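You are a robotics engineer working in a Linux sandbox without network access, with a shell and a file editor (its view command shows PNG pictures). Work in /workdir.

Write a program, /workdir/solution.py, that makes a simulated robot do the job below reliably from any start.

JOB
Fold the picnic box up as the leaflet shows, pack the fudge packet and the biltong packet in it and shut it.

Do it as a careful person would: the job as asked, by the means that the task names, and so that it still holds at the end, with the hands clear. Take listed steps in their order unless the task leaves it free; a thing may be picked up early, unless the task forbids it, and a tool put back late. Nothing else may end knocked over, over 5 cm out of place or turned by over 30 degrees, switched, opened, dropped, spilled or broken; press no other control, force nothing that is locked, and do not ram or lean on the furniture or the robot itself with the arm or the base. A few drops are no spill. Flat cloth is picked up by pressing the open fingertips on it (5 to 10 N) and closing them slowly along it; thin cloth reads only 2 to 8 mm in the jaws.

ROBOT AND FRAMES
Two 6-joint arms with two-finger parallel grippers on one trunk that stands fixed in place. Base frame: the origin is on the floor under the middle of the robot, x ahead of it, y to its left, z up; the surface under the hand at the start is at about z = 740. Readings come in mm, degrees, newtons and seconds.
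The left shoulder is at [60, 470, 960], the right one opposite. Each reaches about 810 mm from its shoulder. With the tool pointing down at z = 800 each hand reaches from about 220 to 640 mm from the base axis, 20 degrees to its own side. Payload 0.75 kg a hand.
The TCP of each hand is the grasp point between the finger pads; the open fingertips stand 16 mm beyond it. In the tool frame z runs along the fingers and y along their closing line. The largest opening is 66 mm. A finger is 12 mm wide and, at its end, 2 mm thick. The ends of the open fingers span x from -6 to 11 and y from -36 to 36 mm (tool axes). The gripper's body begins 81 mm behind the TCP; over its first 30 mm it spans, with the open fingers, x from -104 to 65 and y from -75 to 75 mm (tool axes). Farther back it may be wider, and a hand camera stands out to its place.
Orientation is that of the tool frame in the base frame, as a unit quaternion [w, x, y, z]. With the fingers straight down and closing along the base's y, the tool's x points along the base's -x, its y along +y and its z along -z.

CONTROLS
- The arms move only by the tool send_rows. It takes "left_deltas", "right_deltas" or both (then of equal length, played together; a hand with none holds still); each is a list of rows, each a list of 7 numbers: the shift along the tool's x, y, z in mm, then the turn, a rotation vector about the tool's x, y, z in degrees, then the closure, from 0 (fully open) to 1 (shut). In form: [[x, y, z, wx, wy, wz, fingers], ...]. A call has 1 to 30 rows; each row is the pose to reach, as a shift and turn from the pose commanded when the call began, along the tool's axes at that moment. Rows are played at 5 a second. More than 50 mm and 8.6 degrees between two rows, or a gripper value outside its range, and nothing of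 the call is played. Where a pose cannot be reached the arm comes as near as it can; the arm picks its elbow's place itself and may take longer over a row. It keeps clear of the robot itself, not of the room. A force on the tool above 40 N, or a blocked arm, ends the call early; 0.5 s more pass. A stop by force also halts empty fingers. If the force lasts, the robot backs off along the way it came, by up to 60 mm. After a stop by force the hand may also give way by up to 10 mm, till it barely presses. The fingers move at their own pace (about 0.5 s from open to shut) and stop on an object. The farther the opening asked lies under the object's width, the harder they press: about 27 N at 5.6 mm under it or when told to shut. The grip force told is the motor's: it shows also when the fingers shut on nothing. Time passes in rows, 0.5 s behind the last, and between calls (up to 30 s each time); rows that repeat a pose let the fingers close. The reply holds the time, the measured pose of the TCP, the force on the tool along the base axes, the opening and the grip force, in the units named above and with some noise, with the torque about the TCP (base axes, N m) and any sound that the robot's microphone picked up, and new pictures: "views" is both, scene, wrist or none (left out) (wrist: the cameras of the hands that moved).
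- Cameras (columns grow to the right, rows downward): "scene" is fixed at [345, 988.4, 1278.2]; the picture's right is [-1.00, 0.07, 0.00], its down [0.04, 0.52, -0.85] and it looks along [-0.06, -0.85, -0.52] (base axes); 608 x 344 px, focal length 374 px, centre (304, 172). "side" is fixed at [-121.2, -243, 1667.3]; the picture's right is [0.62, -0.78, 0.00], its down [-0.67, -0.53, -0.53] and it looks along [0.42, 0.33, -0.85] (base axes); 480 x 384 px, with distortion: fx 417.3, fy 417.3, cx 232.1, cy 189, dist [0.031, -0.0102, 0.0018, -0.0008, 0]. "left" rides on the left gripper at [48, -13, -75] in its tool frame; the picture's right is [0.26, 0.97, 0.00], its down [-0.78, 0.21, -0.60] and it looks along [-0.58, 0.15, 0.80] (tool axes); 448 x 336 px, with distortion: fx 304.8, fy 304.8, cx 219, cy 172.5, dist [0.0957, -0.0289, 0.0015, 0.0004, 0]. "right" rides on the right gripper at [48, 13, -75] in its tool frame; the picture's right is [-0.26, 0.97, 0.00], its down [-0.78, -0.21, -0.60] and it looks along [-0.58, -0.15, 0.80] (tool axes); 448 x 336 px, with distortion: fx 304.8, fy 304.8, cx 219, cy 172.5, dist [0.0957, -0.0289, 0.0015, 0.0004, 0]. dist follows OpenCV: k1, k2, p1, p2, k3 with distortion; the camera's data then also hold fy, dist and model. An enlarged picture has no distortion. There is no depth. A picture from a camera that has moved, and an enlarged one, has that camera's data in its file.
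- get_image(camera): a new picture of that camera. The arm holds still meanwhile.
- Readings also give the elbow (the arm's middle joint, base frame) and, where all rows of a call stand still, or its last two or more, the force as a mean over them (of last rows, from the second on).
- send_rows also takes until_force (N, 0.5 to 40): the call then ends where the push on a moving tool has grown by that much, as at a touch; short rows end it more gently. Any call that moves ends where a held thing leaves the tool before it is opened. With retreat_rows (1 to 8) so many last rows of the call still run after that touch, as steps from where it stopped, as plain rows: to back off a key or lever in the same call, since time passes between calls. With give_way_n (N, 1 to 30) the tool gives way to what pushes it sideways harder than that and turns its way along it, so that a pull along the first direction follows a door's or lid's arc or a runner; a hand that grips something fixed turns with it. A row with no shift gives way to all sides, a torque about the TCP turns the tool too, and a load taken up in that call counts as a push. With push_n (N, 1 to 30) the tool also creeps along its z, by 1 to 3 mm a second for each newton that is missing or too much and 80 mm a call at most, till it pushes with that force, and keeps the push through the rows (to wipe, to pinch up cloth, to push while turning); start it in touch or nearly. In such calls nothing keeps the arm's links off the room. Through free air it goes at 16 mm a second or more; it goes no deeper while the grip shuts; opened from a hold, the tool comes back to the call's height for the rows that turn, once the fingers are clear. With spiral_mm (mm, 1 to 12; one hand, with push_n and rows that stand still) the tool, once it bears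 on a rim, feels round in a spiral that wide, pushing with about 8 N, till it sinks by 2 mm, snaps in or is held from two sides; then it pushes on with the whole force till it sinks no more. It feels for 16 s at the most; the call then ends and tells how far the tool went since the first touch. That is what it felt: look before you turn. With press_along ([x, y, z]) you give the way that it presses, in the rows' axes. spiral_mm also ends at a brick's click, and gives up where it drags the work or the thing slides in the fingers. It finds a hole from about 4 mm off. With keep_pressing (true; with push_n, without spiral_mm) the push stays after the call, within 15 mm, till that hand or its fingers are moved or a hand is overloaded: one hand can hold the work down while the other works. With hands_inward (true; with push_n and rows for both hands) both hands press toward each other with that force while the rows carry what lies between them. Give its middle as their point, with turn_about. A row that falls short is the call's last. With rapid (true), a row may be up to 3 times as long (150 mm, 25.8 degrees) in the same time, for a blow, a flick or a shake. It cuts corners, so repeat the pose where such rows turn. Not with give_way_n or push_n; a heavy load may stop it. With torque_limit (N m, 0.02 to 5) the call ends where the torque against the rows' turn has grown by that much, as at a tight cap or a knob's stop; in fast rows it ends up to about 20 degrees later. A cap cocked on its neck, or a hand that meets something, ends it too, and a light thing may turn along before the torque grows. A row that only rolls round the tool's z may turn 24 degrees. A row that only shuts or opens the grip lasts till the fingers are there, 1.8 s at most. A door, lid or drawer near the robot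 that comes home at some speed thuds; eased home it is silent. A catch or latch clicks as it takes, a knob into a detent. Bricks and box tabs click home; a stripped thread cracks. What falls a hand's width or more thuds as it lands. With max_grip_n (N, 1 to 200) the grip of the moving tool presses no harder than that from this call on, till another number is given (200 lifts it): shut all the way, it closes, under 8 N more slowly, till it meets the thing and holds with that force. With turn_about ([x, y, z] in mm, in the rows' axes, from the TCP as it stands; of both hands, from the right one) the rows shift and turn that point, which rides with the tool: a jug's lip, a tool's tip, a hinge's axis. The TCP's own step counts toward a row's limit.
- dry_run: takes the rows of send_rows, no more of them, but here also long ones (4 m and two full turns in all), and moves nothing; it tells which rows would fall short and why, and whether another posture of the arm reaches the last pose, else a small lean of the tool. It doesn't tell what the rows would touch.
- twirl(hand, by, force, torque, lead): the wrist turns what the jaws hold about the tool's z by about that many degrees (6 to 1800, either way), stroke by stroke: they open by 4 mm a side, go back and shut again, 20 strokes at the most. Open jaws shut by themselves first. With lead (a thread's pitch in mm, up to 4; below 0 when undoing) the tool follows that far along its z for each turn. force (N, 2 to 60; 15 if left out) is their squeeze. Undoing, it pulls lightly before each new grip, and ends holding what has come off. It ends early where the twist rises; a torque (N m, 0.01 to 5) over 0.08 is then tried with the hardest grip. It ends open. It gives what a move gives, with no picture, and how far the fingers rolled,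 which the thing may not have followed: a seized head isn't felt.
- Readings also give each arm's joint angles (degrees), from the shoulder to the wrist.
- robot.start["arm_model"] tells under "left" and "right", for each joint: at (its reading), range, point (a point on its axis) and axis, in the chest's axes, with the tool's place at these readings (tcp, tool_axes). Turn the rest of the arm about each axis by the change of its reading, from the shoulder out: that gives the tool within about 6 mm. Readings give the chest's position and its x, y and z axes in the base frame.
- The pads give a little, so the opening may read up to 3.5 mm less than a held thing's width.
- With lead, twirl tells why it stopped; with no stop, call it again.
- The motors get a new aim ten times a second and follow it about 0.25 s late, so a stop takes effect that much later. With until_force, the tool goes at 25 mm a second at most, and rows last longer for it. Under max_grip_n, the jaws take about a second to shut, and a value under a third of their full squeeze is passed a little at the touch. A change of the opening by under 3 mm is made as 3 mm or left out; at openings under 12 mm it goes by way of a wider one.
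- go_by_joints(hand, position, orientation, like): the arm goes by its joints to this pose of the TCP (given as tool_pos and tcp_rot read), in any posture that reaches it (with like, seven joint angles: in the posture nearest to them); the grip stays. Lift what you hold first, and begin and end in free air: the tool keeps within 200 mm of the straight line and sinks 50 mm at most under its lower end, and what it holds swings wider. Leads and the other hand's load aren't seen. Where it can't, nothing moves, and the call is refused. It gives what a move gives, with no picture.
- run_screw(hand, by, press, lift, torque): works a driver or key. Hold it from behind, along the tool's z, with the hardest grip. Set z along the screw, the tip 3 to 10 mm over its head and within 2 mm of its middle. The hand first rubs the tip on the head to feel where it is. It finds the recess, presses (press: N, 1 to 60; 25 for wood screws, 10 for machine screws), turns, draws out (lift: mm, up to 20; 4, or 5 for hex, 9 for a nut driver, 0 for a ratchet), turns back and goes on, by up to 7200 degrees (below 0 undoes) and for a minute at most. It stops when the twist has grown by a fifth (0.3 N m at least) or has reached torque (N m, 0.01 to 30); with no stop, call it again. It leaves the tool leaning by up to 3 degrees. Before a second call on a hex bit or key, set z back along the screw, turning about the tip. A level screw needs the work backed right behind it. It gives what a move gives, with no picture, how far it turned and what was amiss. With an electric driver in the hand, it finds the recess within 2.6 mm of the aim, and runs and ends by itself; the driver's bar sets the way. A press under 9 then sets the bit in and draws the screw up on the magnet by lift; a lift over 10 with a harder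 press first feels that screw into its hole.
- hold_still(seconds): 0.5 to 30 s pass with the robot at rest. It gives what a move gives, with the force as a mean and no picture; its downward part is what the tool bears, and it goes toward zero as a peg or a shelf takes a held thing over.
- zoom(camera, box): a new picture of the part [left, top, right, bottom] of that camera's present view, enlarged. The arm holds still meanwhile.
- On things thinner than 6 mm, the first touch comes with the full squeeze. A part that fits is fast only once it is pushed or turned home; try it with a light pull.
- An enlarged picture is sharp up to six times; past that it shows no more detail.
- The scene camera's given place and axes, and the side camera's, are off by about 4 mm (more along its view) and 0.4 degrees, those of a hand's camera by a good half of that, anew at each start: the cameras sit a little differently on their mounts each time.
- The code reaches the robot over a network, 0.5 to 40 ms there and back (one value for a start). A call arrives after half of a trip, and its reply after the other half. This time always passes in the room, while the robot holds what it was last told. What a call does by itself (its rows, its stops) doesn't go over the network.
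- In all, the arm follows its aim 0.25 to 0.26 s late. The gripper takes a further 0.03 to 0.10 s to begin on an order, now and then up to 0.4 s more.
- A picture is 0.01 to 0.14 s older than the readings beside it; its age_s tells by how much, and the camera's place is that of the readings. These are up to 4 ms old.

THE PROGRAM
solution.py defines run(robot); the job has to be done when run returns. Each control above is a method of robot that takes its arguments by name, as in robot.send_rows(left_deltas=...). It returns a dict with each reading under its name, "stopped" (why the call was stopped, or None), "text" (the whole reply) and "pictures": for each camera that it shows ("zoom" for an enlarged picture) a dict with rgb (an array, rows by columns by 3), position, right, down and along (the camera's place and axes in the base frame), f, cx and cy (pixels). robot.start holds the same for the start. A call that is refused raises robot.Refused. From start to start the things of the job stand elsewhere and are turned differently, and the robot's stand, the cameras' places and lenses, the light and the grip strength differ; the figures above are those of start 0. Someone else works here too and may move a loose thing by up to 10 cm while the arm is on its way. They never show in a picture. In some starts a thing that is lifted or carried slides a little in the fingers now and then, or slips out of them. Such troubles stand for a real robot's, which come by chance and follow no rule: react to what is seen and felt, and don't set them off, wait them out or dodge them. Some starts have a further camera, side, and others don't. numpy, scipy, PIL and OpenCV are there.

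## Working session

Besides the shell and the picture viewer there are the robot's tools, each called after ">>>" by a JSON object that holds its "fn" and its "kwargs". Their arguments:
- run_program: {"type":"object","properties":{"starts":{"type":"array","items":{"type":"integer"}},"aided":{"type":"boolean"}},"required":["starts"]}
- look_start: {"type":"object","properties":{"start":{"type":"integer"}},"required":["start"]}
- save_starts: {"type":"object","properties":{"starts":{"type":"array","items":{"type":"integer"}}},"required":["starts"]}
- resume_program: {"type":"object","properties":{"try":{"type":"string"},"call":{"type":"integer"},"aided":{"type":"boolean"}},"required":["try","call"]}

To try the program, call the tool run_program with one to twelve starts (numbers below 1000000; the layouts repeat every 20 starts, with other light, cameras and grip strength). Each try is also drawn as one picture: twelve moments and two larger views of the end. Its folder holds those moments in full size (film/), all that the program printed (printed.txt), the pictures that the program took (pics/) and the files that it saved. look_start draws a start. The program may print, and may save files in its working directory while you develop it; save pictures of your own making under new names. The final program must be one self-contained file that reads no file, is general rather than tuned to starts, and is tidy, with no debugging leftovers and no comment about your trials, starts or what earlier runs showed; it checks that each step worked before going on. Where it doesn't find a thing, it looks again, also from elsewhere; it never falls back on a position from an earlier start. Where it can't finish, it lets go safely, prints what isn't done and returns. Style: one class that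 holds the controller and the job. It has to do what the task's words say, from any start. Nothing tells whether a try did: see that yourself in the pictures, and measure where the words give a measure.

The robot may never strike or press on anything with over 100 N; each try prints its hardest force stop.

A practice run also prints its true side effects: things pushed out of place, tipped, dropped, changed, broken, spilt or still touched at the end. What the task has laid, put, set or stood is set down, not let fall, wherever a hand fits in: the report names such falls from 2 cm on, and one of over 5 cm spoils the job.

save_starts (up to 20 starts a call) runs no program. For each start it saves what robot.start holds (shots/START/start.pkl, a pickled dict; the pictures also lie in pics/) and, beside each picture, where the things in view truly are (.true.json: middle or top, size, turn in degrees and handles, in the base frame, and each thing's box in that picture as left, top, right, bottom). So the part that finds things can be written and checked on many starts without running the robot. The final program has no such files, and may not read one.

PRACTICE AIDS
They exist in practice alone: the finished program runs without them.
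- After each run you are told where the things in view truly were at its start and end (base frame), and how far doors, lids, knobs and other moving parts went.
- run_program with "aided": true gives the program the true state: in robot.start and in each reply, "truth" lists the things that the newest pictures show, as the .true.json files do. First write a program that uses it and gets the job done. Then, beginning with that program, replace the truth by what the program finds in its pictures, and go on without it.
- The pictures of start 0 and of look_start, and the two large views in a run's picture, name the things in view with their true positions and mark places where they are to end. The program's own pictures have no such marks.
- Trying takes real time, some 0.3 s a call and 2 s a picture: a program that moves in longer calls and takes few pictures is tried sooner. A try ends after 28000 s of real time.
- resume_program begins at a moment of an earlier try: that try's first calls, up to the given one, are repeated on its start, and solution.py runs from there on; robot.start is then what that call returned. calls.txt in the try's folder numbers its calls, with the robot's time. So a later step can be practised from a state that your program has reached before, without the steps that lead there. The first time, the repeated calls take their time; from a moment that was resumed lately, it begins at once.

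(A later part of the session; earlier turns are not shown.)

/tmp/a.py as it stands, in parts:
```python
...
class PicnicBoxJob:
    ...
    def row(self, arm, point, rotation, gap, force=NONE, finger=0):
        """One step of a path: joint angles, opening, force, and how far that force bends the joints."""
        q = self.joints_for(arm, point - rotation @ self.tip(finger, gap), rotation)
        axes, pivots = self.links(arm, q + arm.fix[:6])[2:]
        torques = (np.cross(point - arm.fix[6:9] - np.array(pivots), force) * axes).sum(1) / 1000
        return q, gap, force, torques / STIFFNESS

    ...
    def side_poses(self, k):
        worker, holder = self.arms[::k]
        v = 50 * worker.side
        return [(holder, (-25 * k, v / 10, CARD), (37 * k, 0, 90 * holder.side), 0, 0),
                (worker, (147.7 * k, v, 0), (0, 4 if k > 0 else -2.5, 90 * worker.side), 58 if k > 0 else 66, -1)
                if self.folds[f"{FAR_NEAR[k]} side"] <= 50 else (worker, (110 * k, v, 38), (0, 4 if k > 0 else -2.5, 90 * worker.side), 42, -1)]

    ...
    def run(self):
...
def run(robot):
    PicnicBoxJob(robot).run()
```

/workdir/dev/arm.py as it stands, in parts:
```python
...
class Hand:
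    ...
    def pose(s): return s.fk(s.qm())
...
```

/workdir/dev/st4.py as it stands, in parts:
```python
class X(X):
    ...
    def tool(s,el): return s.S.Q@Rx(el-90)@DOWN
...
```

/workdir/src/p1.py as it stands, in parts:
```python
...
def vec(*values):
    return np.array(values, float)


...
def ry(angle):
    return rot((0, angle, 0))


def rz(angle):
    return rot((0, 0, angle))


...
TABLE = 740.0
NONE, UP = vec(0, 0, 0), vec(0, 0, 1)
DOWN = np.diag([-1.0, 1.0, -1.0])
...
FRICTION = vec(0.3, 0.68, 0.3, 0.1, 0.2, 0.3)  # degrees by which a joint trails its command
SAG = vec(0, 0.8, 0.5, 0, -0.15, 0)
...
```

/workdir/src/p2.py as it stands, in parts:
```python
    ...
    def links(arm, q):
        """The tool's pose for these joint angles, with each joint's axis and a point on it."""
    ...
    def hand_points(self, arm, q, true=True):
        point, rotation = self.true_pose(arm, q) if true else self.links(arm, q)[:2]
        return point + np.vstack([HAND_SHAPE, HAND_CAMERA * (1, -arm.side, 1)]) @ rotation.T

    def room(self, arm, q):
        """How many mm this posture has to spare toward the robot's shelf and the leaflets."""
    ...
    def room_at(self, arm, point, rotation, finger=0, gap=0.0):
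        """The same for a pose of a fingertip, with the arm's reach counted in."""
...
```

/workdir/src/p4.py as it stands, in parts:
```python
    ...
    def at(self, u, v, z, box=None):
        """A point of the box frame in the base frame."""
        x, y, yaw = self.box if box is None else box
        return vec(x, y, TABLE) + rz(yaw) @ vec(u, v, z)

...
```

```bash
cd /workdir; cat dev/sim2.py | head -150; wc -l dev/sim.py dev/sim2.py
```

```text
from sim import *
import sim
SAGQ=A(0,.8,.5,0,-.15,0)
MOUNT={h:(A(48,-13*k,-75),np.linalg.svd(A((.26*k,.97,0),(-.78,.21*k,-.6),(-.58,.15*k,.8)).T)) for h,k in (('left',1),('right',-1))}
MOUNT={h:(p,u@vt) for h,(p,(u,_,vt)) in MOUNT.items()}
K=np.array([[304.8,0,218.5],[0,304.8,172],[0,0,1]]); DIST=A(.0957,-.0289,.0015,.0004,0)
_g=np.stack(np.meshgrid(np.arange(448.),np.arange(336.)),-1).reshape(-1,1,2); RAYS=np.c_[cv2.undistortPoints(_g,K,DIST)[:,0],np.ones(len(_g))]; RAYS/=np.linalg.norm(RAYS,axis=1)[:,None]
FOOT={0:478,1:478,8:478,2:628,17:628}; ENDS=dict(zip(range(20),(-350,-350,-250,-300,-350,-250,-350,-300,-450,-350,-350,-300,-350,-450,-450,-450,-350,-400,-350,-300)))
class Sim2(Sim):
    def __init__(s,start=12,seed=0,errs=1,foot=None,fast=False,**k):
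        rng=np.random.default_rng(seed+start*100); err={h:rng.normal(size=9)*A(.7,.7,.7,2,2,2,3,3,3)*errs+A(0,0,0,0,0,0,6,0,2.5) for h in H}
        s.camerr={h:(rng.normal(size=3)*1.8*errs,rv(rng.normal(size=3)*.2*errs)) for h in H}; s.heard=None; s.ready=False; s.events={}
        super().__init__(start,err=err,seed=seed,**k); s.foot=s.lx-96; s.end=ENDS[start%20]; s.ready=True; s.start=s.reply(); s.pics(s.start,H)
    def qread(s,h): return np.degrees(s.d.qpos[s.qa[h]])-s.err[h][:6]
    def advance(s,T):
        for i in (0,1): s.d.ctrl[7*i:7*i+6]+=np.radians(SAGQ)
        for _ in range(max(1,round(T/.1))):
            super().advance(T/max(1,round(T/.1))); a=np.degrees(s.d.qpos[s.ca])
            if not s.locked and not s.d.eq_active[2] and abs(a[6]+a[7]+a[8]-270)<4 and abs(a[6]-90)<4 and abs(a[7]-90)<14: s.locked=True; s.d.eq_active[2:5]=1; s.heard='click, click'
        for i in (0,1): s.d.ctrl[7*i:7*i+6]-=np.radians(SAGQ)
    def reply(s,stopped=None):
        r=super().reply(stopped)
        if s.calls in s.events: s.events.pop(s.calls)(s)
        for h in H: r[h+'_joint angles']=[0]*7
        if s.heard: r['heard']=s.heard; s.heard=None
        return r
    def picture(s,h):
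        m,d=s.m,s.d; b=d.body(h); R=b.xmat.reshape(3,3); eye=b.xpos*1000+R@(MOUNT[h][0]+s.camerr[h][0]); C=R@MOUNT[h][1]@s.camerr[h][1]; V=RAYS@C.T; n=len(V)
        gid=np.zeros(n,np.int32); dist=np.zeros(n); N=np.zeros(n*3); eye0=eye+C[:,2]*0
        g=m.geom(h+' cam').id; m.geom_group[g]=5
        mujoco.mj_multiRay(m,d,eye0/1000,V.ravel(),np.array([1,1,1,1,0,0],np.uint8),1,-1,gid,dist,N,n,10); m.geom_group[g]=0
        if not hasattr(s,'col'):
            nm=[m.geom(i).name for i in range(m.ngeom)]
            s.col=np.array([(130,160,128) if x=='table' else (225,190,50) if 'fudge' in x else (160,42,45) if 'biltong' in x else (240,236,225) if 'leaflet' in x else (205,162,115) if x in CREASE or x.startswith(('base','tab')) else (38,36,36) for x in nm]+[(175,95,35)],float)
        P=eye+V*dist[:,None]*1000; t=gid==m.geom('table').id; gid[t&((P[:,0]<s.foot-358)|(P[:,1]<s.end))]=-1; gid[t&(P[:,0]>s.foot)&(P[:,1]>s.end)]=m.geom('leaflet1').id
        N=N.reshape(-1,3); img=(s.col[gid]*(.65+.35*np.clip(N@A(.2,.3,.93),-.3,1))[:,None]).reshape(336,448,3)
        img=cv2.GaussianBlur(img,(0,0),.8)+s.rng.normal(size=img.shape)*1.5
        p,R=fk(h,s.qread(h)); C=R@MOUNT[h][1]
        return dict(rgb=img.clip(0,255).astype(np.uint8),position=p+R@MOUNT[h][0],right=C[:,0],down=C[:,1],along=C[:,2],f=304.8,fy=304.8,cx=219.,cy=172.5,dist=DIST)
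    def pics(s,r,hands): r['pictures']={h:s.picture(h) for h in hands}; return r
    def get_image(s,camera): return s.pics(s.reply(),[camera])
    def send_rows(s,views=None,**k):
        r=super().send_rows(**k)
        return s.pics(r,[h for h in H if k.get(h+'_deltas')]) if views else r
    def go_by_joints(s,hand,position,orientation,like):
        s.cmd[hand]=(A(*position),sim._G['q2R'](orientation)); i=H.index(hand); s.d.ctrl[7*i:7*i+6]=np.radians(ik(hand,*s.cmd[hand])+s.err[hand][:6]); s.advance(.8); return s.reply()
    def shot(s,tag): s.snap(f'{s.calls} {tag}',az=110,el=25,width=520,size=(320,240))
    def shove(s,name,dx,dy,turn=0):
        a=s.m.joint(name).qposadr[0]; s.d.qpos[a:a+2]+=A(dx,dy)/1000; q=np.zeros(4); mujoco.mju_mulQuat(q,np.array(R2q(Rz(turn))),s.d.qpos[a+3:a+7].copy()); s.d.qpos[a+3:a+7]=q
  176 dev/sim.py
   49 dev/sim2.py
  225 total
```

```bash
cd /workdir; for s in 8 ; do echo == $s; grep -v "missing\|engaged\|released\| fit \|moved" runs/053_start$s/out.txt | cut -c1-260; done; for s in 1 2 3 5 7 12 17 19; do echo == $s; grep -v "missing\|engaged\|released\| fit \|moved" runs/053_start$s/out.txt | cut -c1-200 | tail -4; done
```

```text
== 8
[8] t=25 calibrate [0.7 1.0 1.2 1.1 1.0 1.7 0.4 1.1 1.0 0.8 0.4] [261.8 78.1 12.4]
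calibrated True gauge [2.8 2.4 0.1] L [-0.3 -0.2 0.2 1.3 -0.6 -0.9 1.1 -0.5 -1.6 -1.6 -0.4 2.8 -0.1 0.1 0.1] R [-0.6 0.3 0.4 2.5 -1.4 -3.3 2.9 0.5 4.1 0.3 1.3 -1.7 -0.1 -0.1 -0.1]
[8] t=25 packet biltong [382.6 -285.0 -66.0] 22943.1 ERR [-0.1 -0.4 -0.1] z 751.0 tilt 0
[8] t=25 packet fudge [237.0 -256.3 -68.0] 23618.1 ERR [-0.6 -0.4 -0.1] z 751.0 tilt 0
table 482.0 138.0 -395.0
[8] t=25 real=56 STEP clear the working area |  [0.0 0.0 0.0]
[9] t=30 packet biltong [381.8 -284.9 -66.0] 5757.4 ERR [-0.9 -0.3 -0.2] z 751.0 tilt 0
[10] t=31 packet fudge [237.0 -255.2 -68.1] 5962.0 ERR [-0.6 0.8 -0.2] z 751.0 tilt 0
[10] t=31 real=69 STEP bring the blank into reach |  [0.0 0.0 0.0]
[11] look ok [261.6 78.1 12.4] err [-0.2 0.0 0.0]  | true 
[11] t=34 station [261.6 78.1 12.4] -13.5 [298.0 97.0 7.0] 15.0 |  [0.2 -0.0 -0.0]
[22] look ok [295.7 94.8 7.9] err [-0.1 -0.4 -0.1]  | true 
[25] t=66 calibrate [1.0 0.4 1.4 1.3 1.4 0.7] [296.1 95.1 7.9]
calibrated True gauge [3.1 2.2 0.1] L [-0.2 -0.2 0.3 1.2 -0.6 -1.0 1.1 -0.7 -1.0 -1.7 -0.4 3.3 -0.1 0.1 0.1] R [-0.6 0.4 0.3 2.5 -1.4 -3.5 2.9 0.7 4.4 0.4 1.3 -1.6 -0.1 -0.1 -0.1]
[26] look ok [296.4 95.1 8.0] err [0.3 0.0 0.1]  | true 
[26] t=69 real=160 STEP raise the far side |  [-0.3 -0.0 -0.1]
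[40] t=88 stroke 0 40 9 L + [52.9 45.3 38.0] - [110.4 43.9 32.6] err [-17.7 -5.3 -1.9] F [2.2 -3.7 -2.5] gap 57.8 gf 0.0 | fs:6 [-0.3 1.0 -0.1]
[44] t=94 stroke 0 40 9 L + [65.8 49.9 37.6] - [124.1 50.0 32.6] err [-4.4 0.8 -1.9] F [6.7 -5.1 -5.2] gap 58.5 gf 2.1 | fs:45 [-0.3 1.0 -0.1]
[48] t=101 stroke 12 60 5 L + [47.0 48.4 38.8] - [105.1 48.1 33.4] err [-9.5 -1.0 -4.4] F [6.1 -4.1 -5.3] gap 58.3 gf 1.4 | fs:68 [-0.3 1.0 -0.1]
[49] t=102 high 2.2 6.0 | fs:138 fbe:-5 ffe:-5 [-0.3 1.0 -0.1]
[51] t=107 over L + [35.4 49.1 32.9] - [53.8 49.2 31.5] err [-1.3 0.1 0.7] F [5.4 0.1 5.5] gap 18.4 gf 2.1 | fs:139 fbe:-9 ffe:-9 [-0.3 1.0 -0.1]
[56] look ok [295.9 95.6 8.3] err [-0.1 -0.4 0.4] ffe:-8 | true fs:80
[56] t=117 real=319 STEP fold the near side | fs:80 [0.1 0.4 -0.4]
[56] t=117 station [295.9 95.6 8.3] -36.3 [370.0 89.0 6.0] -0.6 | fs:80 [0.1 0.4 -0.4]
[66] look ok [365.5 87.4 7.1] err [-0.5 0.2 0.1] ffe:-8 | true fs:80
[66] t=135 station [365.5 87.4 7.1] -4.2 [370.0 87.0 6.0] -0.6 | fs:80 [0.5 -0.2 -0.1]
[75] look ok [368.0 87.5 6.6] err [-1.1 0.3 0.3] ffe:-8 | true fs:80
[75] t=151 station [368.0 87.5 6.6] -2.2 [370.0 87.0 6.0] -0.6 | fs:80 [1.1 -0.3 -0.3]
[86] look ok [368.5 87.6 6.5] err [-0.5 0.4 0.1] ffe:-8 | true fs:80
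[86] t=169 station [368.5 87.6 6.5] -1.7 [370.0 87.0 6.0] -0.6 | fs:80 [0.5 -0.4 -0.1]
[95] look ok [369.3 87.3 6.3] err [-0.8 0.1 0.3] ffe:-8 | true fs:80
[107] t=199 TROUBLE right hand out of reach, approached as far as the arm can: row 3 (row 3: the arm would meet the robot's body; short by 6.0 mm and 0.0 degrees) | fs:80 [1.8 -1.1 -0.3]
[110] t=201 GAVE UP left hand out of reach, approached as far as the arm can: row 1 (row 1: the arm can't take that pose from this posture; short by 0.0 mm and 3.0 degrees) | fs:80 [-0.2 -1.1 -0.3]
END t=210 real=559 fs:80 [-16.5 -370.1 11.0] [-158.2 -327.7 11.0]
== 1
  File "solution.py", line 168, in read_pose
    w, x, y, z = self.reading[arm.name + "_tcp_rot"]
                 ~~~~~~~~~~~~^^^^^^^^^^^^^^^^^^^^^^^
KeyError: 'right_tcp_rot'
== 2
  File "solution.py", line 168, in read_pose
    w, x, y, z = self.reading[arm.name + "_tcp_rot"]
                 ~~~~~~~~~~~~^^^^^^^^^^^^^^^^^^^^^^^
KeyError: 'right_tcp_rot'
== 3
  File "solution.py", line 168, in read_pose
    w, x, y, z = self.reading[arm.name + "_tcp_rot"]
                 ~~~~~~~~~~~~^^^^^^^^^^^^^^^^^^^^^^^
KeyError: 'right_tcp_rot'
== 5
  File "solution.py", line 168, in read_pose
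    w, x, y, z = self.reading[arm.name + "_tcp_rot"]
                 ~~~~~~~~~~~~^^^^^^^^^^^^^^^^^^^^^^^
KeyError: 'right_tcp_rot'
== 7
  File "solution.py", line 168, in read_pose
    w, x, y, z = self.reading[arm.name + "_tcp_rot"]
                 ~~~~~~~~~~~~^^^^^^^^^^^^^^^^^^^^^^^
KeyError: 'right_tcp_rot'
== 12
  File "solution.py", line 168, in read_pose
    w, x, y, z = self.reading[arm.name + "_tcp_rot"]
                 ~~~~~~~~~~~~^^^^^^^^^^^^^^^^^^^^^^^
KeyError: 'right_tcp_rot'
== 17
  File "solution.py", line 168, in read_pose
    w, x, y, z = self.reading[arm.name + "_tcp_rot"]
                 ~~~~~~~~~~~~^^^^^^^^^^^^^^^^^^^^^^^
KeyError: 'right_tcp_rot'
== 19
  File "solution.py", line 168, in read_pose
    w, x, y, z = self.reading[arm.name + "_tcp_rot"]
                 ~~~~~~~~~~~~^^^^^^^^^^^^^^^^^^^^^^^
KeyError: 'right_tcp_rot'
```

```bash
cd /workdir; tail -12 runs/053_start8/out.txt | cut -c1-250; sed -n 100,112p runs/053_start8/calls.txt | cut -c1-400; ls runs/053_start8; grep -v "missing\|engaged\|released\| fit " runs/053_start0/out.txt | cut -c1-250;
```

```text
[86] t=169 station [368.5 87.6 6.5] -1.7 [370.0 87.0 6.0] -0.6 | fs:80 [0.5 -0.4 -0.1]
[87] t=173 missing 0.0
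[87] t=173 missing 0.0
[88] t=174 missing 0.0
[88] t=174 missing 0.0
[95] t=184 fit 0 ([369.3 87.3 6.3] 122 0.0 [0.3 0.3 0.1])
[95] look ok [369.3 87.3 6.3] err [-0.8 0.1 0.3] ffe:-8 | true fs:80
[96] t=187 missing 0.0
[97] t=188 missing 0.0
[107] t=199 TROUBLE right hand out of reach, approached as far as the arm can: row 3 (row 3: the arm would meet the robot's body; short by 6.0 mm and 0.0 degrees) | fs:80 [1.8 -1.1 -0.3]
[110] t=201 GAVE UP left hand out of reach, approached as far as the arm can: row 1 (row 1: the arm can't take that pose from this posture; short by 0.0 mm and 3.0 degrees) | fs:80 [-0.2 -1.1 -0.3]
END t=210 real=559 fs:80 [-16.5 -370.1 11.0] [-158.2 -327.7 11.0]
100 191.6 s send_rows
101 194.1 s send_rows
102 195.6 s send_rows
103 196.3 s send_rows
104 197.0 s send_rows
105 197.9 s send_rows
106 199.0 s send_rows
107 199.0 s zoom
108 199.7 s send_rows
109 201.1 s send_rows
110 201.1 s zoom
111 201.8 s send_rows
112 203.2 s send_rows
calls.txt
film
film.png
log.pkl
out.txt
pics
printed.txt
solution.py
[8] t=24 calibrate [1.2 1.0 1.3 1.1 1.1 0.7 0.6 0.8 0.5 1.0] [316.1 199.9 -6.3]
calibrated True gauge [-3.4 3.1 0.2] L [0.3 -0.2 0.0 0.2 2.0 2.2 1.8 -0.3 -2.2 -0.1 -2.1 1.8 0.2 0.1 0.1] R [-0.4 -0.1 0.1 1.8 1.5 1.2 2.2 0.3 2.1 0.9 0.9 -1.6 -0.1 0.1 0.1]
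[8] t=24 packet biltong [348.1 -193.9 -80.0] 22168.3 ERR [-1.2 -1.9 0.8] z 751.0 tilt 0
[8] t=24 packet fudge [224.8 -142.0 84.0] 25999.3 ERR [-1.3 -0.6 -0.2] z 751.0 tilt 0
table 475.0 132.0 -346.0
[8] t=24 real=56 STEP clear the working area |  [0.0 0.0 0.0]
[9] t=30 packet biltong [348.3 -193.3 -80.2] 5356.8 ERR [-1.0 -1.3 0.6] z 751.0 tilt 0
[10] t=32 packet fudge [225.7 -142.7 84.0] 5061.4 ERR [-0.5 -1.3 -0.2] z 751.0 tilt 0
[14] t=42 TROUBLE right hand out of reach, approached as far as the arm can: row 2 (row 2: the arm would meet the robot's body; short by 19.0 mm and 0.0 degrees) |  [0.0 0.0 0.0]
[24] t=58 packet biltong [348.8 -193.4 -80.3] 5342.4 ERR [-0.5 -1.4 0.5] z 751.0 tilt 0
[25] t=59 packet fudge [224.7 -142.3 84.0] 3881.4 ERR [-1.5 -0.9 -0.2] z 751.0 tilt 0
[29] t=69 TROUBLE right hand out of reach, approached as far as the arm can: row 1 (row 1: the arm would meet the robot's body; short by 7.0 mm and 0.0 degrees) |  [0.0 0.0 0.0]
[39] t=85 packet biltong [348.7 -193.7 -80.4] 5195.8 ERR [-0.5 -1.7 0.4] z 751.0 tilt 0
[40] t=86 packet fudge [224.8 -143.2 84.0] 5140.9 ERR [-1.3 -1.8 -0.2] z 751.0 tilt 0
[44] t=96 TROUBLE right hand out of reach, approached as far as the arm can: row 1 (row 1: the arm would meet the robot's body; short by 7.0 mm and 0.0 degrees) |  [0.0 0.0 0.0]
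[54] t=112 packet biltong [348.8 -193.8 -80.4] 5458.1 ERR [-0.5 -1.7 0.4] z 751.0 tilt 0
[55] t=114 packet fudge [224.7 -143.0 84.0] 5463.7 ERR [-1.4 -1.6 -0.2] z 751.0 tilt 0
[59] t=123 TROUBLE right hand out of reach, approached as far as the arm can: row 2 (row 2: the arm would meet the robot's body; short by 22.0 mm and 0.0 degrees) |  [0.0 0.0 0.0]
[69] t=140 packet biltong [348.4 -193.5 -80.4] 5107.6 ERR [-0.9 -1.5 0.4] z 751.0 tilt 0
[70] t=141 packet fudge [224.8 -143.1 84.0] 4379.0 ERR [-1.3 -1.7 -0.2] z 751.0 tilt 0
[74] t=151 TROUBLE right hand out of reach, approached as far as the arm can: row 1 (row 1: the arm would meet the robot's body; short by 7.0 mm and 0.0 degrees) |  [0.0 0.0 0.0]
[84] t=167 packet biltong [348.6 -193.4 -80.4] 5242.7 ERR [-0.7 -1.4 0.4] z 751.0 tilt 0
[85] t=168 packet fudge [224.8 -142.9 84.0] 2735.5 ERR [-1.3 -1.5 -0.2] z 751.0 tilt 0
[89] t=178 TROUBLE right hand out of reach, approached as far as the arm can: row 1 (row 1: the arm would meet the robot's body; short by 5.0 mm and 0.0 degrees) |  [0.0 0.0 0.0]
[99] t=195 packet biltong [347.8 -193.7 -80.4] 5299.7 ERR [-1.5 -1.7 0.4] z 751.0 tilt 0
[100] t=196 packet fudge [223.8 -142.9 84.0] 5235.6 ERR [-2.3 -1.5 -0.2] z 751.0 tilt 0
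[104] t=206 TROUBLE right hand out of reach, approached as far as the arm can: row 1 (row 1: the arm would meet the robot's body; short by 12.0 mm and 0.0 degrees) |  [0.0 0.0 0.0]
[114] t=222 packet biltong [348.3 -193.2 -80.4] 5401.0 ERR [-1.0 -1.2 0.4] z 751.0 tilt 0
[115] t=223 packet fudge [224.8 -143.8 84.0] 3766.7 ERR [-1.3 -2.4 -0.2] z 751.0 tilt 0
[119] t=232 TROUBLE right hand out of reach, approached as far as the arm can: row 1 (row 1: the arm would meet the robot's body; short by 4.0 mm and 0.0 degrees) |  [0.0 0.0 0.5]
[129] t=249 packet biltong [347.7 -193.3 -80.4] 4930.9 ERR [-1.6 -1.3 0.4] z 751.0 tilt 0
[130] t=250 packet fudge [224.6 -143.2 84.0] 3903.5 ERR [-1.5 -1.8 -0.2] z 751.0 tilt 0
[131] t=250 GAVE UP right hand out of reach, approached as far as the arm can: row 1 (row 1: the arm would meet the robot's body; short by 4.0 mm and 0.0 degrees) |  [0.0 0.0 0.5]
END t=252 real=505  [72.8 -386.5 11.0] [-54.9 -348.6 11.0]
```

```bash
cd /workdir; cat dev/sim.py
```

```text
# local replica of robot + box, for design only
import mujoco, numpy as np, math, cv2, json, os
_G={}
for _f in ('lib','kin','vis'): exec(open(f'/workdir/dev/{_f}.py').read(),_G)
A,rv,lg,Rx,Ry,Rz,DOWN,R2q,fk,ik,SH,SG,PAN,TH,LIM,H=[_G[k] for k in 'A rv lg Rx Ry Rz DOWN R2q fk ik SH SG PAN TH LIM H'.split()]
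KP=A(60,265,227,60,45,10.4); FR=A(.3,.68,.3,.1,.2,.3)*math.pi/180*KP; DAMP=A(7,24,20,6.8,6.3,1.2); ARM=A(.1,.395,.383,.14,.02,.05)
CREASE={'right side':176,'left side':176,'right back ear':48,'left back ear':48,'right front ear':48,'left front ear':48,'front wall':176,'wall top':168,'inner wall':167,
        'back wall':173,'lid':164,'right lid wing':160,'left lid wing':160,'lid flap':155}
def s3(v,k=1e-3): return ' '.join(f'{x*k:.6g}' for x in np.ravel(v))
def layout(start):
    T={}
    for c in ('scene','side','left','right'):
        f=f'/workdir/shots/{start}/pics/000_{c}.true.json'
        if os.path.exists(f):
            d=json.load(open(f))
            for t in (d if isinstance(d,list) else d['things']): T[t['name']]=t
    return T
class Refused(Exception): pass
class Sim:
    Refused=Refused
    def __init__(s,start=12,box=None,k=.0019,share=.45,mu_f=1.,mu_t=.35,mu_c=.5,ang=None,err=None,seed=0,pk=.08,dt=.002,rest=None,bonus=.15,grip=27,locked=False,packed=False):
        T=layout(start); s.rng=np.random.default_rng(seed); s.share=share; s.bonus=bonus; s.err=err or {h:np.zeros(9) for h in H}
        b=T['picnic box']; bx,by,yaw=box or (*b['centre'][:2],b['yaw'])
        lx=next((t['centre'][0] for n,t in T.items() if 'leaflet' in n),674); s.lx=lx
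        meshes=[]; act=[]; eq=[]; W=[]
        def finger(sg):
            P=[(x,y*sg,z) for z,x0,x1,y1 in ((16,-2.5,7.5,2),(6,-5.5,10.5,4),(-39,-18,23,18),(-75,-20,25,28)) for x in (x0,x1) for y in (0,y1)]
            return P
        for sg in (1,-1): meshes.append(f'<mesh name="f{sg}" vertex="{s3(finger(sg))}"/>')
        for h in H:
            ax=('0 0 1','0 1 0','0 1 0','0 0 1','0 1 0','0 0 1'); pos=(SH[h]+s.err[h][6:9],(0,0,0),(60,0,300),(0,0,200),(0,0,100),(0,0,70))
            x=''; c=2 if h=='left' else 4; col=f'contype="{c}" conaffinity="{7-c}" rgba=".25 .25 .3 1"'
            geo=('',f'<geom name="{h} upper" type="capsule" fromto="0 0 0 0 0 .3" size=".035" {col}/>',f'<geom name="{h} fore" type="capsule" fromto="0 0 0 0 0 .2" size=".032" {col}/>',
                 f'<geom name="{h} fore2" type="box" pos="0 0 .06" size=".022 .04 .055" {col}/>',f'<geom name="{h} wrist" type="box" pos="0 0 .03" size=".03 .035 .04" {col}/>','')
            for i in range(6):
                x+=f'<body name="{h}{i}" pos="{s3(pos[i])}" gravcomp="1"><inertial pos="0 0 .05" mass="{(.8,.8,.35,.35,.15,.5)[i]}" diaginertia=".002 .002 .001"/><joint name="{h}{i}" axis="{ax[i]}" damping="{DAMP[i]}" armature="{ARM[i]}" frictionloss="{FR[i]}" solreffriction=".005 1" solimpfriction=".99 .999 .001"/>'+geo[i]
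                act.append(f'<position joint="{h}{i}" kp="{KP[i]}"/>')
            x+=f'<body name="{h}" pos="0 0 .13" gravcomp="1"><geom name="{h} rail" type="box" pos="{s3((2.5,0,-96))}" size="{s3((25,75,15))}" mass=".01" {col}/><geom name="{h} mount" type="box" pos="{s3((-62,0,-128))}" size="{s3((42,24,24))}" mass=".01" {col}/><geom name="{h} cam" type="box" pos="{s3((52,-13 if h=="left" else 13,-84))}" size="{s3((13,10,13))}" mass=".01" {col}/>'
            for sg in (1,-1):
                x+=f'<body name="{h}f{sg}" gravcomp="1"><joint name="{h}f{sg}" type="slide" axis="0 {sg} 0" armature=".25" damping="40"/><geom name="{h} finger{sg}" type="mesh" mesh="f{sg}" mass=".05" priority="2" friction="{mu_f} .005 .0001" {col.replace(".25 .25 .3",".35 .35 .5" if sg>0 else ".5 .3 .3")}/></body>'
            act.append(f'<position joint="{h}f1" kp="19200" forcerange="-54 54"/>'); eq.append(f'<joint joint1="{h}f1" joint2="{h}f-1" solref=".004 1" solimp=".99 .999 .001"/>')
            W.append(x+'</body>'*7)
        def panel(n,o0):
            par,p,a,poly=PAN[n]; o=A(*p,0); poly=np.array(poly,float)
            if n=='inner wall': poly=poly[[0,9,10,11]]
            if n=='base': poly[:2,1]=-83
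            V=[(u-o[0],v-o[1],z) for u,v in poly for z in (-TH/2,TH/2)]; meshes.append(f'<mesh name="{n}" vertex="{s3(V)}"/>')
            col='.8 .6 .35' if n in('base','lid','wall top') else '.85 .5 .3' if 'ear' in n or 'wing' in n else '.75 .65 .3' if 'side' in n or 'flap' in n or 'inner' in n else '.7 .55 .4'
            g=f'<geom name="{n}" type="mesh" mesh="{n}" density="180" friction="{mu_c} .005 .0001" rgba="{col} 1"/>'
            def extra(nm,P):
                meshes.append(f'<mesh name="{nm}" vertex="{s3([(u-o[0],v-o[1],z) for u,v in P for z in (-TH/2,TH/2)])}"/>')
                return f'<geom name="{nm}" type="mesh" mesh="{nm}" density="180" friction="{mu_c} .005 .0001" rgba="{col} 1"/>'
            rect=lambda a,b,c,d:[(a,c),(b,c),(b,d),(a,d)]
            if n=='inner wall':
                for j in (1,5): g+=extra(f'tab{j}',np.array(PAN[n][3],float)[j:j+4])
            if n=='base':
                for j,r in enumerate(((-86.5,86.5,-91.5,-87.5),(-86.5,-67,-87.5,-83),(-29,29,-87.5,-83),(67,86.5,-87.5,-83))): g+=extra(f'base{j}',rect(*r))
            kids=''.join(panel(m,o) for m in PAN if PAN[m][0]==n)
            if par is None: return f'<body name="base" pos="{s3((bx,by,741.4))}" quat="{s3(R2q(Rz(yaw)),1)}"><freejoint name="base"/>{g}{kids}</body>'
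            kk=k*CREASE[n]/176*180/math.pi
            return f'<body name="{n}" pos="{s3(o-o0)}"><joint name="{n}" axis="{a[0]} {a[1]} 0" stiffness="{kk*5.5}" damping="{kk*.03}" armature="4e-5" range="-3 3.002" solreflimit=".005 1"/>{g}{kids}</body>'
        W.append(panel('base',A(0,0,0)))
        for n,col in (('fudge packet','.9 .8 .1'),('biltong packet','.7 .1 .1')):
            t=T.get(n) or {'centre':[300 if 'fudge' in n else 420,-300,751],'yaw':0,'size':[110,45,22] if 'fudge' in n else [120,50,22]}
            if packed: t=dict(t,centre=A(bx,by,754)+Rz(yaw)@A(-32 if 'fudge' in n else 30,3,0),yaw=yaw+90)
            W.append(f'<body name="{n}" pos="{s3(t["centre"])}" quat="{s3(R2q(Rz(t["yaw"])),1)}"><freejoint name="{n}"/><geom name="{n}" type="box" size="{s3(t["size"],5e-4)}" mass="{.125 if "fudge" in n else .07}" friction=".5 .005 .0001" rgba="{col} 1"/></body>')
        meshes.append('<mesh name="l1" vertex="%s"/><mesh name="l2" vertex="%s"/>'%(s3([(x,y,z) for x,z in((-96,0),(96,0),(-5,265)) for y in(-210,210)]),s3([(x,y,z) for x,z in((-96,0),(96,0),(5,265),(-96,3)) for y in(-210,210)])))
        xml=f'''<mujoco><compiler angle="radian"/><option timestep="{dt}" integrator="implicitfast" cone="elliptic" impratio="10"><flag multiccd="enable"/></option>
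<default><geom solref=".005 1" solimp=".97 .995 .001" condim="3" contype="1" conaffinity="7"/></default><asset>{"".join(meshes)}</asset><worldbody>
<geom name="table" type="plane" pos=".5 0 .74" size=".4 .8 .02" priority="1" friction="{mu_t} .005 .0001" rgba=".4 .6 .45 1"/>
<geom name="shelf" type="box" pos="0 0 .8115" size=".158 .6 .0215" rgba=".15 .15 .15 1" group="3"/>
<geom name="leaflet1" type="mesh" mesh="l1" pos="{s3((lx,330,740))}" rgba=".9 .9 .85 1" group="3"/><geom name="leaflet2" type="mesh" mesh="l2" pos="{s3((lx,-126,740))}" rgba=".9 .9 .85 1" group="3"/>
{"".join(W)}</worldbody><equality>{"".join(eq)}{"".join(f'<joint name="lock{i}" joint1="{n}" polycoef="1.5708 0 0 0 0" active="false"/>' for i,n in enumerate(("front wall","wall top","inner wall")))}</equality><actuator>{"".join(act)}</actuator></mujoco>'''
        s.m=m=mujoco.MjModel.from_xml_string(xml); s.d=d=mujoco.MjData(m)
        s.qa={h:[m.joint(f'{h}{i}').qposadr[0] for i in range(6)] for h in H}; s.fa={h:[m.joint(f'{h}f{g}').qposadr[0] for g in (1,-1)] for h in H}
        s.names=list(CREASE); s.ca=np.array([m.joint(n).qposadr[0] for n in s.names]); s.acc=np.zeros(14); s.cmd={}; s.gcmd={h:0. for h in H}; s.gnow=dict(s.gcmd); s.grip=grip; s.maxgrip={h:grip for h in H}
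        for i,h in enumerate(H):
            s.cmd[h]=(A(455,334,1013) if h=='left' else A(338,-99,974),DOWN); q=np.radians(ik(h,*s.cmd[h])); d.qpos[s.qa[h]]=q+np.radians(s.err[h][:6]); d.ctrl[7*i:7*i+6]=d.qpos[s.qa[h]]; d.qpos[s.fa[h]]=.033; d.ctrl[7*i+6]=.033
        for n,a in (ang or {}).items():
            j=s.names.index(n); d.qpos[s.ca[j]]=m.qpos_spring[s.ca[j]]=math.radians(a); s.acc[j]=abs(a)
        for n,a in (rest or {}).items():
            j=s.names.index(n); m.qpos_spring[s.ca[j]]=math.radians(a); s.acc[j]=abs(a)
        s.cj=np.array([m.joint(n).id for n in s.names]); s.k0=m.jnt_stiffness[s.cj].copy(); s.ref=np.degrees(m.qpos_spring[s.ca]); s.qf=np.degrees(d.qpos[s.ca])-np.clip(np.degrees(d.qpos[s.ca])-s.ref,-7,7)*-1/5.5; s.locked=False; s.hits={}; s.film=[]; s.amax=np.zeros(14); s.peak=0; s.calls=0; s.cams={}; s.watch=None
        if locked: d.eq_active[2:5]=1
        s.advance(.3); s.start=s.reply(); s.start['pictures']={}
    def qread(s,h): return np.degrees(s.d.qpos[s.qa[h]])-s.err[h][:6]
    def wrench(s,h):
        i=H.index(h); J=fk(h,s.qread(h),True)[2].copy(); J[:3]/=1000
        return -np.linalg.lstsq(J.T,s.d.actuator_force[7*i:7*i+6]-DAMP*s.d.qvel[[s.m.joint(f'{h}{j}').dofadr[0] for j in range(6)]],rcond=1e-4)[0]
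    def advance(s,T):
        m,d=s.m,s.d
        for _ in range(round(T/.02)):
            for i,h in enumerate(H):
                s.gnow[h]+=np.clip(s.gcmd[h]-s.gnow[h],-.04,.04); d.ctrl[7*i+6]=.033*(1-s.gnow[h])-(.0028 if s.gnow[h]>.999 else 0)*0
                m.actuator_forcerange[7*i+6]=(-2*s.maxgrip[h],54)
            if _ or d.time>0: mujoco.mj_step(m,d,round(.02/m.opt.timestep))
            a=np.degrees(d.qpos[s.ca]); r=s.ref; b=np.abs(a); t=np.maximum(0,b-14)*s.share; t=np.clip(np.sign(a)*np.maximum(t,np.abs(r)*(r*a>0)+(np.maximum(0,b-14)*(s.share+s.bonus)-np.abs(r))*.02/4),-28.6,95)
            r=np.where((a>0)&(t>np.maximum(r,0)),t,np.where((a<0)&(t<np.minimum(r,0)),t,r)); r=np.where(r>0,np.minimum(r,np.maximum(a+31,0)),r)
            s.ref=r; s.amax=np.maximum(s.amax,a); s.acc=np.maximum(s.acc,np.abs(a)); kk=1/5.5+4.5/5.5*np.exp(-np.maximum(0,s.acc-15)/12); s.qf=np.clip(s.qf,a-7/5.5,a+7/5.5); m.jnt_stiffness[s.cj]=s.k0*(kk+1); m.qpos_spring[s.ca]=np.radians((kk*r+s.qf)/(kk+1))
            if 0 and not s.locked and abs(a[6]+a[7]+a[8]-270)<2.5 and abs(a[6]-90)<3 and abs(a[7]-90)<20: s.locked=True; d.eq_active[2:5]=1
            if round(d.time/.02)%5==0 and d.time>0: s.contacts()
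    def contacts(s):
        m,d=s.m,s.d; f=np.zeros(6); tot={}
        for i in range(d.ncon):
            a,b=sorted(m.geom(g).name for g in d.contact.geom[i])
            mujoco.mj_contactForce(m,d,i,f); tot[a,b]=tot.get((a,b),0)+f[0]
        for k,v in tot.items():
            if v>.05: s.hits[k]=max(s.hits.get(k,0),round(v,1))
        s.now=tot
        if not hasattr(s,'pairs'):
            nm=[m.geom(i).name for i in range(m.ngeom)]; Lg=[i for i,n in enumerate(nm) if n.startswith('left ') and n not in CREASE]; Rg=[i for i,n in enumerate(nm) if n.startswith('right ') and n not in CREASE]
            fx=[i for i,n in enumerate(nm) if n in('shelf','leaflet1','leaflet2')]; card=[i for i,n in enumerate(nm) if n in CREASE or n in('base','table')]
            s.pairs=np.array([(a,b) for a in Lg for b in Rg]+[(a,b) for a in Lg+Rg for b in fx]+[(a,b) for a in Lg+Rg for b in card if 'finger' not in nm[a]]); s.near={}; s.nm=nm; s.tag=''
        a,b=s.pairs.T; rb=np.where(m.geom_rbound>0,m.geom_rbound,9)
        for a,b in s.pairs[np.linalg.norm(d.geom_xpos[a]-d.geom_xpos[b],axis=1)<rb[a]+rb[b]+.012]:
            x=mujoco.mj_geomDistance(m,d,a,b,.012,None)*1000; k=s.nm[a]+'|'+s.nm[b]
            if x<11.9 and x!=0 and x<s.near.get(k,(99,))[0]: s.near[k]=(round(x),s.calls)
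    def ang(s): return dict(zip(s.names,np.degrees(s.d.qpos[s.ca]).round(1).tolist()))
    def rests(s): return dict(zip(s.names,s.ref.round(1).tolist()))
    def truth(s):
        d=s.d; out=[]
        for n in ('base','fudge packet','biltong packet'):
            R=d.body(n).xmat.reshape(3,3)
            out.append({'name':'picnic box' if n=='base' else n,'centre':(d.body(n).xpos*1000).round(1).tolist(),'yaw':round(math.degrees(math.atan2(R[1,0],R[0,0])),1),'tilt':round(math.degrees(math.acos(min(1,R[2,2])))),'R':R.copy()})
        for n,a in s.ang().items(): out.append({'name':'picnic box '+n,'now':a,'pivot':(d.body(n).xpos*1000).round(1).tolist()})
        return out
    def reply(s,stopped=None):
        r={'time':round(s.d.time,2),'stopped':stopped,'text':'','pictures':{},'truth':s.truth()}; s.calls+=1
        for i,h in enumerate(H):
            q=s.qread(h); p,R=fk(h,q); w=s.wrench(h)
            r.update({h+'_tool_pos':p.round(1).tolist(),h+'_tcp_rot':R2q(R),h+'_force':w[:3].round(1).tolist(),h+'_ft_torque':w[3:].round(2).tolist(),
                      h+'_finger_gap':round(max(0,s.d.qpos[s.fa[h]].sum()*1000),1),h+'_grasp_force':round(max(0,-s.d.actuator_force[7*i+6]/2),1)})
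        return r
    def hold_still(s,seconds): s.advance(seconds); return s.reply()
    def get_image(s,camera): s.calls+=1; return {'pictures':{camera:None},'truth':s.truth(),'time':round(s.d.time,2)}
    def zoom(s,camera,box): return s.get_image('zoom')
    def send_rows(s,left_deltas=None,right_deltas=None,views=None,max_grip_n=None):
        rows={h:np.array(r,float) for h,r in zip(H,(left_deltas,right_deltas)) if r is not None}; n=len(next(iter(rows.values()))); P={}
        if n>30: raise Refused('rows')
        for h,r in rows.items():
            if max_grip_n: s.maxgrip[h]=min(s.grip,max_grip_n)
            p0,R0=s.cmd[h]; P[h]=[(p0,R0,s.gcmd[h])]+[(p0+R0@x[:3],R0@rv(x[3:6]),x[6]) for x in r]
            for a,b in zip(P[h],P[h][1:]):
                if np.linalg.norm(a[0]-b[0])>50 or np.linalg.norm(lg(a[1].T@b[1]))>8.6 or not 0<=b[2]<=1: raise Refused(f'row too long {h} {b[0]-a[0]} {lg(a[1].T@b[1])}')
        stop=None
        for k in range(n):
            for f in (.5,1):
                for h in P:
                    a,b=P[h][k],P[h][k+1]; s.cmd[h]=(a[0]+(b[0]-a[0])*f,a[1]@rv(lg(a[1].T@b[1])*f)); s.gcmd[h]=b[2]; q=ik(h,*s.cmd[h]); i=H.index(h)
                    if q is None: raise Refused('unreachable')
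                    old=np.degrees(s.d.ctrl[7*i:7*i+6])-s.err[h][:6]
                    alt=q*A(1,1,1,1,-1,1)+A(0,0,0,180,0,180); q,alt=[(x+180)%360-180 for x in (q,alt)]
                    if np.abs(alt-old).sum()<np.abs(q-old).sum(): q=alt
                    if np.abs(q-old).max()>40 or (q<LIM[:,0]-1).any() or (q>LIM[:,1]+1).any(): raise Refused(f'joint jump/limit {h} {q} {old}')
                    s.d.ctrl[7*i:7*i+6]=np.radians(q+s.err[h][:6])
                s.advance(.1)
                F=max(np.linalg.norm(s.wrench(h)[:3]) for h in H); s.peak=max(s.peak,F)
                if F>52: stop=f'force {F:.0f}'; break
            if s.watch: s.watch()
            if stop: break
        if stop:
            for h in P: s.cmd[h]=fk(h,s.qread(h)); i=H.index(h); s.d.ctrl[7*i:7*i+6]=s.d.qpos[s.qa[h]]
        s.advance(.5); return s.reply(stop)
    def render(s,at,az=200,el=30,width=400,size=(400,300),allg=False,tag=''):
        w,h=size; D=1.2; al=-(Rz(az)@A(math.cos(math.radians(el)),0,math.sin(math.radians(el)))); ri=np.cross(al,A(0,0,1)); ri/=np.linalg.norm(ri); dn=np.cross(al,ri)
        f=w*D/(width/1000); X,Y=np.meshgrid((np.arange(w)-w/2)/f,(np.arange(h)-h/2)/f); V=(al+X[...,None]*ri+Y[...,None]*dn).reshape(-1,3); V/=np.linalg.norm(V,axis=1)[:,None]
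        gid=np.zeros(w*h,np.int32); dist=np.zeros(w*h); N=np.zeros(w*h*3)
        mujoco.mj_multiRay(s.m,s.d,np.asarray(at)/1000-al*D,V.ravel(),np.array([1,1,1,allg,0,0],np.uint8),1,-1,gid,dist,N,w*h,10)
        N=N.reshape(-1,3); L=A(.3,.5,.8); img=s.m.geom_rgba[gid,:3]*(.62+.25*(N@L)+.25*np.abs(N@al))[:,None]; img[gid<0]=1
        img=(img.reshape(h,w,3).clip(0,1)*255).astype(np.uint8); g=gid.reshape(h,w); img[1:,1:][(g[1:,1:]!=g[:-1,1:])|(g[1:,1:]!=g[1:,:-1])]//=2
        cv2.putText(img,tag,(3,14),0,.45,(0,0,160),1,cv2.LINE_AA); return img
    def snap(s,tag='',at=None,**kw): s.film.append(s.render(s.d.body('base').xpos*1000+A(0,0,50) if at is None else at,tag=tag,**kw))
    def save(s,cols=4,f='/workdir/dev/m.png'):
        if not s.film: return
        F=s.film+[np.zeros_like(s.film[0])]*(-len(s.film)%cols)
        cv2.imwrite(f,np.vstack([np.hstack(F[i:i+cols]) for i in range(0,len(F),cols)])[...,::-1])
```

```bash
cd /workdir; cat dev/ed.py dev/tp.py; cat > dev/st.py <<'E'
# load a logged state into a Dev job (offline)
import sys,pickle,numpy as np
from importlib.machinery import SourceFileLoader
np.set_printoptions(precision=1,suppress=True,linewidth=200)
def load(run,index=-1):
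    G={'OUT':'/dev/null','__name__':'job'}
    exec(compile(SourceFileLoader('b','/workdir/dev/build').load_module().source(True),'job','exec'),G)
    log=pickle.load(open(run if run.endswith('.pkl') else f'/workdir/runs/{run}/log.pkl','rb'))
    st=[e for e in log if e['kind']=='state']; G['RESUME']=st[index]['state']
    class R: start={}; Refused=Exception
    return G,G['Dev'](R()),log
E
cat > /tmp/t1.py <<'E'
import sys; sys.path.insert(0,'/workdir/dev')
from st import *
G,J,log=load('053_start0'); globals().update({k:v for k,v in G.items() if k[0]!='_'})
arm=J.right; pose=J.packets['fudge']; print(pose, arm.fix)
way=rz(pose[2])[:,1]*np.sign(rz(pose[2])[0,1]*(340-pose[0]))
for back,z in((20,12),(13,15)):
  start=vec(*pose[:2],TABLE+z)-way*(22.5+back)
  for lean in (0,8,16,24,32):
    print(back,lean,[[round(J.room_at(arm,start+s,ry(lean)@rz(t)@DOWN)) for s in (NONE,40*UP,80*UP,50*way)] for t in (0,180,90,-90)])
E
python3 /tmp/t1.py; sed -n 1,30p runs/053_start0/calls.txt
```

```text
import glob
def rep(a,b,n=1):
    hits=[(f,open(f).read()) for f in sorted(glob.glob('/workdir/src/p?.py'))+['/workdir/dev/devjob.py']]
    c=sum(s.count(a) for f,s in hits); assert c==n,(c,a)
    for f,s in hits:
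        if a in s: open(f,'w').write(s.replace(a,b))
def cut(a,b,new):
    "replace from a up to (not including) b"
    hits=[(f,s) for f in sorted(glob.glob('/workdir/src/p?.py')) for s in [open(f).read()] if a in s]; assert len(hits)==1 and hits[0][1].count(a)==1,a
    f,s=hits[0]; i=s.index(a); j=s.index(b,i+1) if b else len(s); open(f,'w').write(s[:i]+new+s[j:])
# parking and stations on all layouts, without moving
import sys,time; sys.path.insert(0,'/workdir/dev')
from sim2 import *
from importlib.machinery import SourceFileLoader
G={}; exec(SourceFileLoader('b','/workdir/dev/build').load_module().source(False),G); vec=G['vec']; np.set_printoptions(precision=0,suppress=True)
rb=Sim2(12); J=G['PicnicBoxJob'](rb)
for k in range(20):
    T=layout(k); P=lambda n:vec(*T[n]['centre'][:2],T[n]['yaw']); J.box=P('picnic box'); J.packets={n:P(n+' packet') for n in ('biltong','fudge')}
    lx=next((t["centre"][0] for n,t in T.items() if "leaflet" in n),624); J.leaflet_x=round((lx-96-28)/50)*50+28; J.edge_x=J.leaflet_x-358; J.end_y=ENDS[k]; out=[]
    def carry(name,put,floor,h):
        r=J.grasp_for(J.packets[name],put); out.append(f'{name} {J.packets[name]}->{put} lean {np.degrees(np.arccos(-r[0][2,2])):.0f}'); J.packets[name]=put
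    J.carry=carry; t=time.time()
    try:
        while J.in_the_way(): J.park()
    except RuntimeError as e: out.append(str(e))
    print(k,J.leaflet_x,J.end_y,out,[J.grasp_for(p,vec(380,-40,90)) is not None for p in J.packets.values()],f'{time.time()-t:.1f}s')
[ 224.8 -142.    84. ] [-0.4 -0.1  0.1  1.8  1.5  1.2  2.2  0.3  2.1  0.9  0.9 -1.6 -0.1  0.1  0.1]
20 0 [[-20, -9, 1, -6], [-19, -9, 1, 14], [-39, -36, -24, -8], [-39, -37, -24, -8]]
20 8 [[-16, -2, 2, 7], [-7, -2, 2, 25], [-35, -32, -20, 4], [-35, -32, -20, 4]]
20 16 [[-11, 2, 2, 21], [3, 2, 2, 36], [-28, -27, -16, 19], [-28, -27, -16, 19]]
20 24 [[-5, 2, 3, 32], [9, 2, 3, 33], [-21, -24, -13, 28], [-21, -24, -13, 28]]
20 32 [[3, 2, 3, 28], [15, 2, 3, 29], [-16, -22, -10, 28], [-16, -23, -10, 29]]
13 0 [[-17, -2, 8, 1], [-12, -2, 8, 17], [-36, -29, -20, -4], [-36, -30, -20, -4]]
13 8 [[-12, 5, 9, 15], [0, 5, 9, 29], [-30, -25, -17, 11], [-30, -25, -17, 10]]
13 16 [[-6, 9, 9, 29], [10, 9, 9, 36], [-22, -20, -13, 26], [-22, -20, -13, 26]]
13 24 [[0, 9, 10, 32], [16, 9, 10, 33], [-15, -17, -10, 32], [-15, -17, -10, 33]]
13 32 [[10, 9, 10, 28], [20, 9, 10, 29], [-9, -15, -6, 28], [-9, -16, -6, 28]]
1 0.8 s go_by_joints
2 1.5 s go_by_joints
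3 3.2 s send_rows
4 6.9 s send_rows
5 12.7 s send_rows
6 17.0 s send_rows
7 20.4 s send_rows
8 24.1 s send_rows
9 30.5 s send_rows
10 31.9 s send_rows
11 38.0 s send_rows
12 40.8 s send_rows
13 41.7 s send_rows
14 41.7 s zoom
15 42.5 s send_rows
16 43.4 s send_rows
17 44.8 s send_rows
18 45.5 s send_rows
19 46.6 s send_rows
20 47.8 s send_rows
21 48.5 s go_by_joints
22 49.3 s go_by_joints
23 55.2 s send_rows
24 58.0 s send_rows
25 59.2 s send_rows
26 65.3 s send_rows
27 68.0 s send_rows
28 68.8 s send_rows
29 68.8 s zoom
30 69.5 s send_rows
```

```bash
cd /workdir; cat > /tmp/t1.py <<'E'
import sys; sys.path.insert(0,'/workdir/dev')
from st import *
G,J,log=load('053_start8'); globals().update({k:v for k,v in G.items() if k[0]!='_'})
J.box=vec(369.3,87.3,6.3)
for k in (1,-1):
  for arm,place,angles,gap,finger in J.side_poses(k):
    r=J.row(arm,J.at(*place),J.tool(*angles),gap,NONE,finger); print(arm.name,r[0],J.room(arm,r[0]))
arm=J.right
for f in (0,-3):
  for trail in ((0,0,0,0,0,0),(0,1,1,0,0,0),(0,1,-1,0,-1,0),(1,1,1,0,0,0),(-1,1,1,0,0,0)):
    q,_,_,load_=J.row(arm,J.at(-147.7,-50,0),J.tool(0,-2.5,-90),66,f*UP,-1)
    c=q+load_+vec(*trail)*FRICTION-SAG; P=J.hand_points(arm,c,False)
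    a,b=P[:,0]-158,np.maximum(P[:,2]-833,790-P[:,2]); d=np.where((a>0)&(b>0),np.hypot(a,b),np.maximum(a,b)); i=d.argmin(); print(f,trail,d[i],P[i],J.links(arm,c)[0]-J.links(arm,q)[0])
E
python3 /tmp/t1.py; grep -n "dry" dev/e*.py | head
```

```text
right [ 56.   53.7  71.9  44.1  34.3 107.2] 72.84807948995928
left [ -37.9   43.8   73.9   -4.3   65.7 -132.1] -12.423282116198266
left [-38.2  38.3 106.  -75.5  26.9 -67.6] 39.15864961632337
right [ 69.6  49.6  70.5  -5.1  59.4 157.5] -1.0738943686760187
0 (0, 0, 0, 0, 0, 0) 21.644164031816363 [177.2  46.  842.9] [1.9 4.9 9.7]
0 (0, 1, 1, 0, 0, 0) 18.402282928915696 [176.3  43.4 835.3] [0.4 1.  2. ]
0 (0, 1, -1, 0, -1, 0) 20.015887143572133 [177.4  46.4 838. ] [1.9 5.1 4.8]
0 (1, 1, 1, 0, 0, 0) 15.738428551218004 [173.6  44.  835.3] [-2.2  2.1  2. ]
0 (-1, 1, 1, 0, 0, 0) 21.069479914031213 [178.9  42.7 835.3] [ 3. -0.  2.]
-3 (0, 0, 0, 0, 0, 0) 19.712396077100696 [176.8  44.5 838.9] [1.2 2.8 5.7]
-3 (0, 1, 1, 0, 0, 0) 17.637094195910468 [175.5  41.9 835.1] [-0.2 -1.1 -1.9]
-3 (0, 1, -1, 0, -1, 0) 18.945552566460716 [176.9  44.9 834. ] [1.3 3.  0.8]
-3 (1, 1, 1, 0, 0, 0) 14.978652728560874 [172.8  42.5 835.1] [-2.8 -0.1 -1.9]
-3 (-1, 1, 1, 0, 0, 0) 20.29852601900078 [178.2  41.3 835.1] [ 2.3 -2.1 -1.9]
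dev/e17.py:3:    def dry(**hs):
dev/e17.py:7:        return robot.dry_run(**args)
dev/e17.py:12:        r=dry(left=[(A(x,150,z),Rr,g) for x in xs]); print(roll,g,z,{k:v for k,v in r.items() if k not in('pictures','truth','text')},r['text'][:600])
dev/e17.py:15:    r=dry(right=[(A(330,y,800),Rx(40)@DOWN,1) for y in ys[:23]]); print('arms',r['text'][:600])
dev/e17.py:17:    r=dry(right=[(A(380,y,800),Rx(32)@DOWN,1) for y in ys[:23]]); print('arms',r['text'][:600])
dev/e41.py:32:        try: r=robot.dry_run(left_deltas=rows)
```

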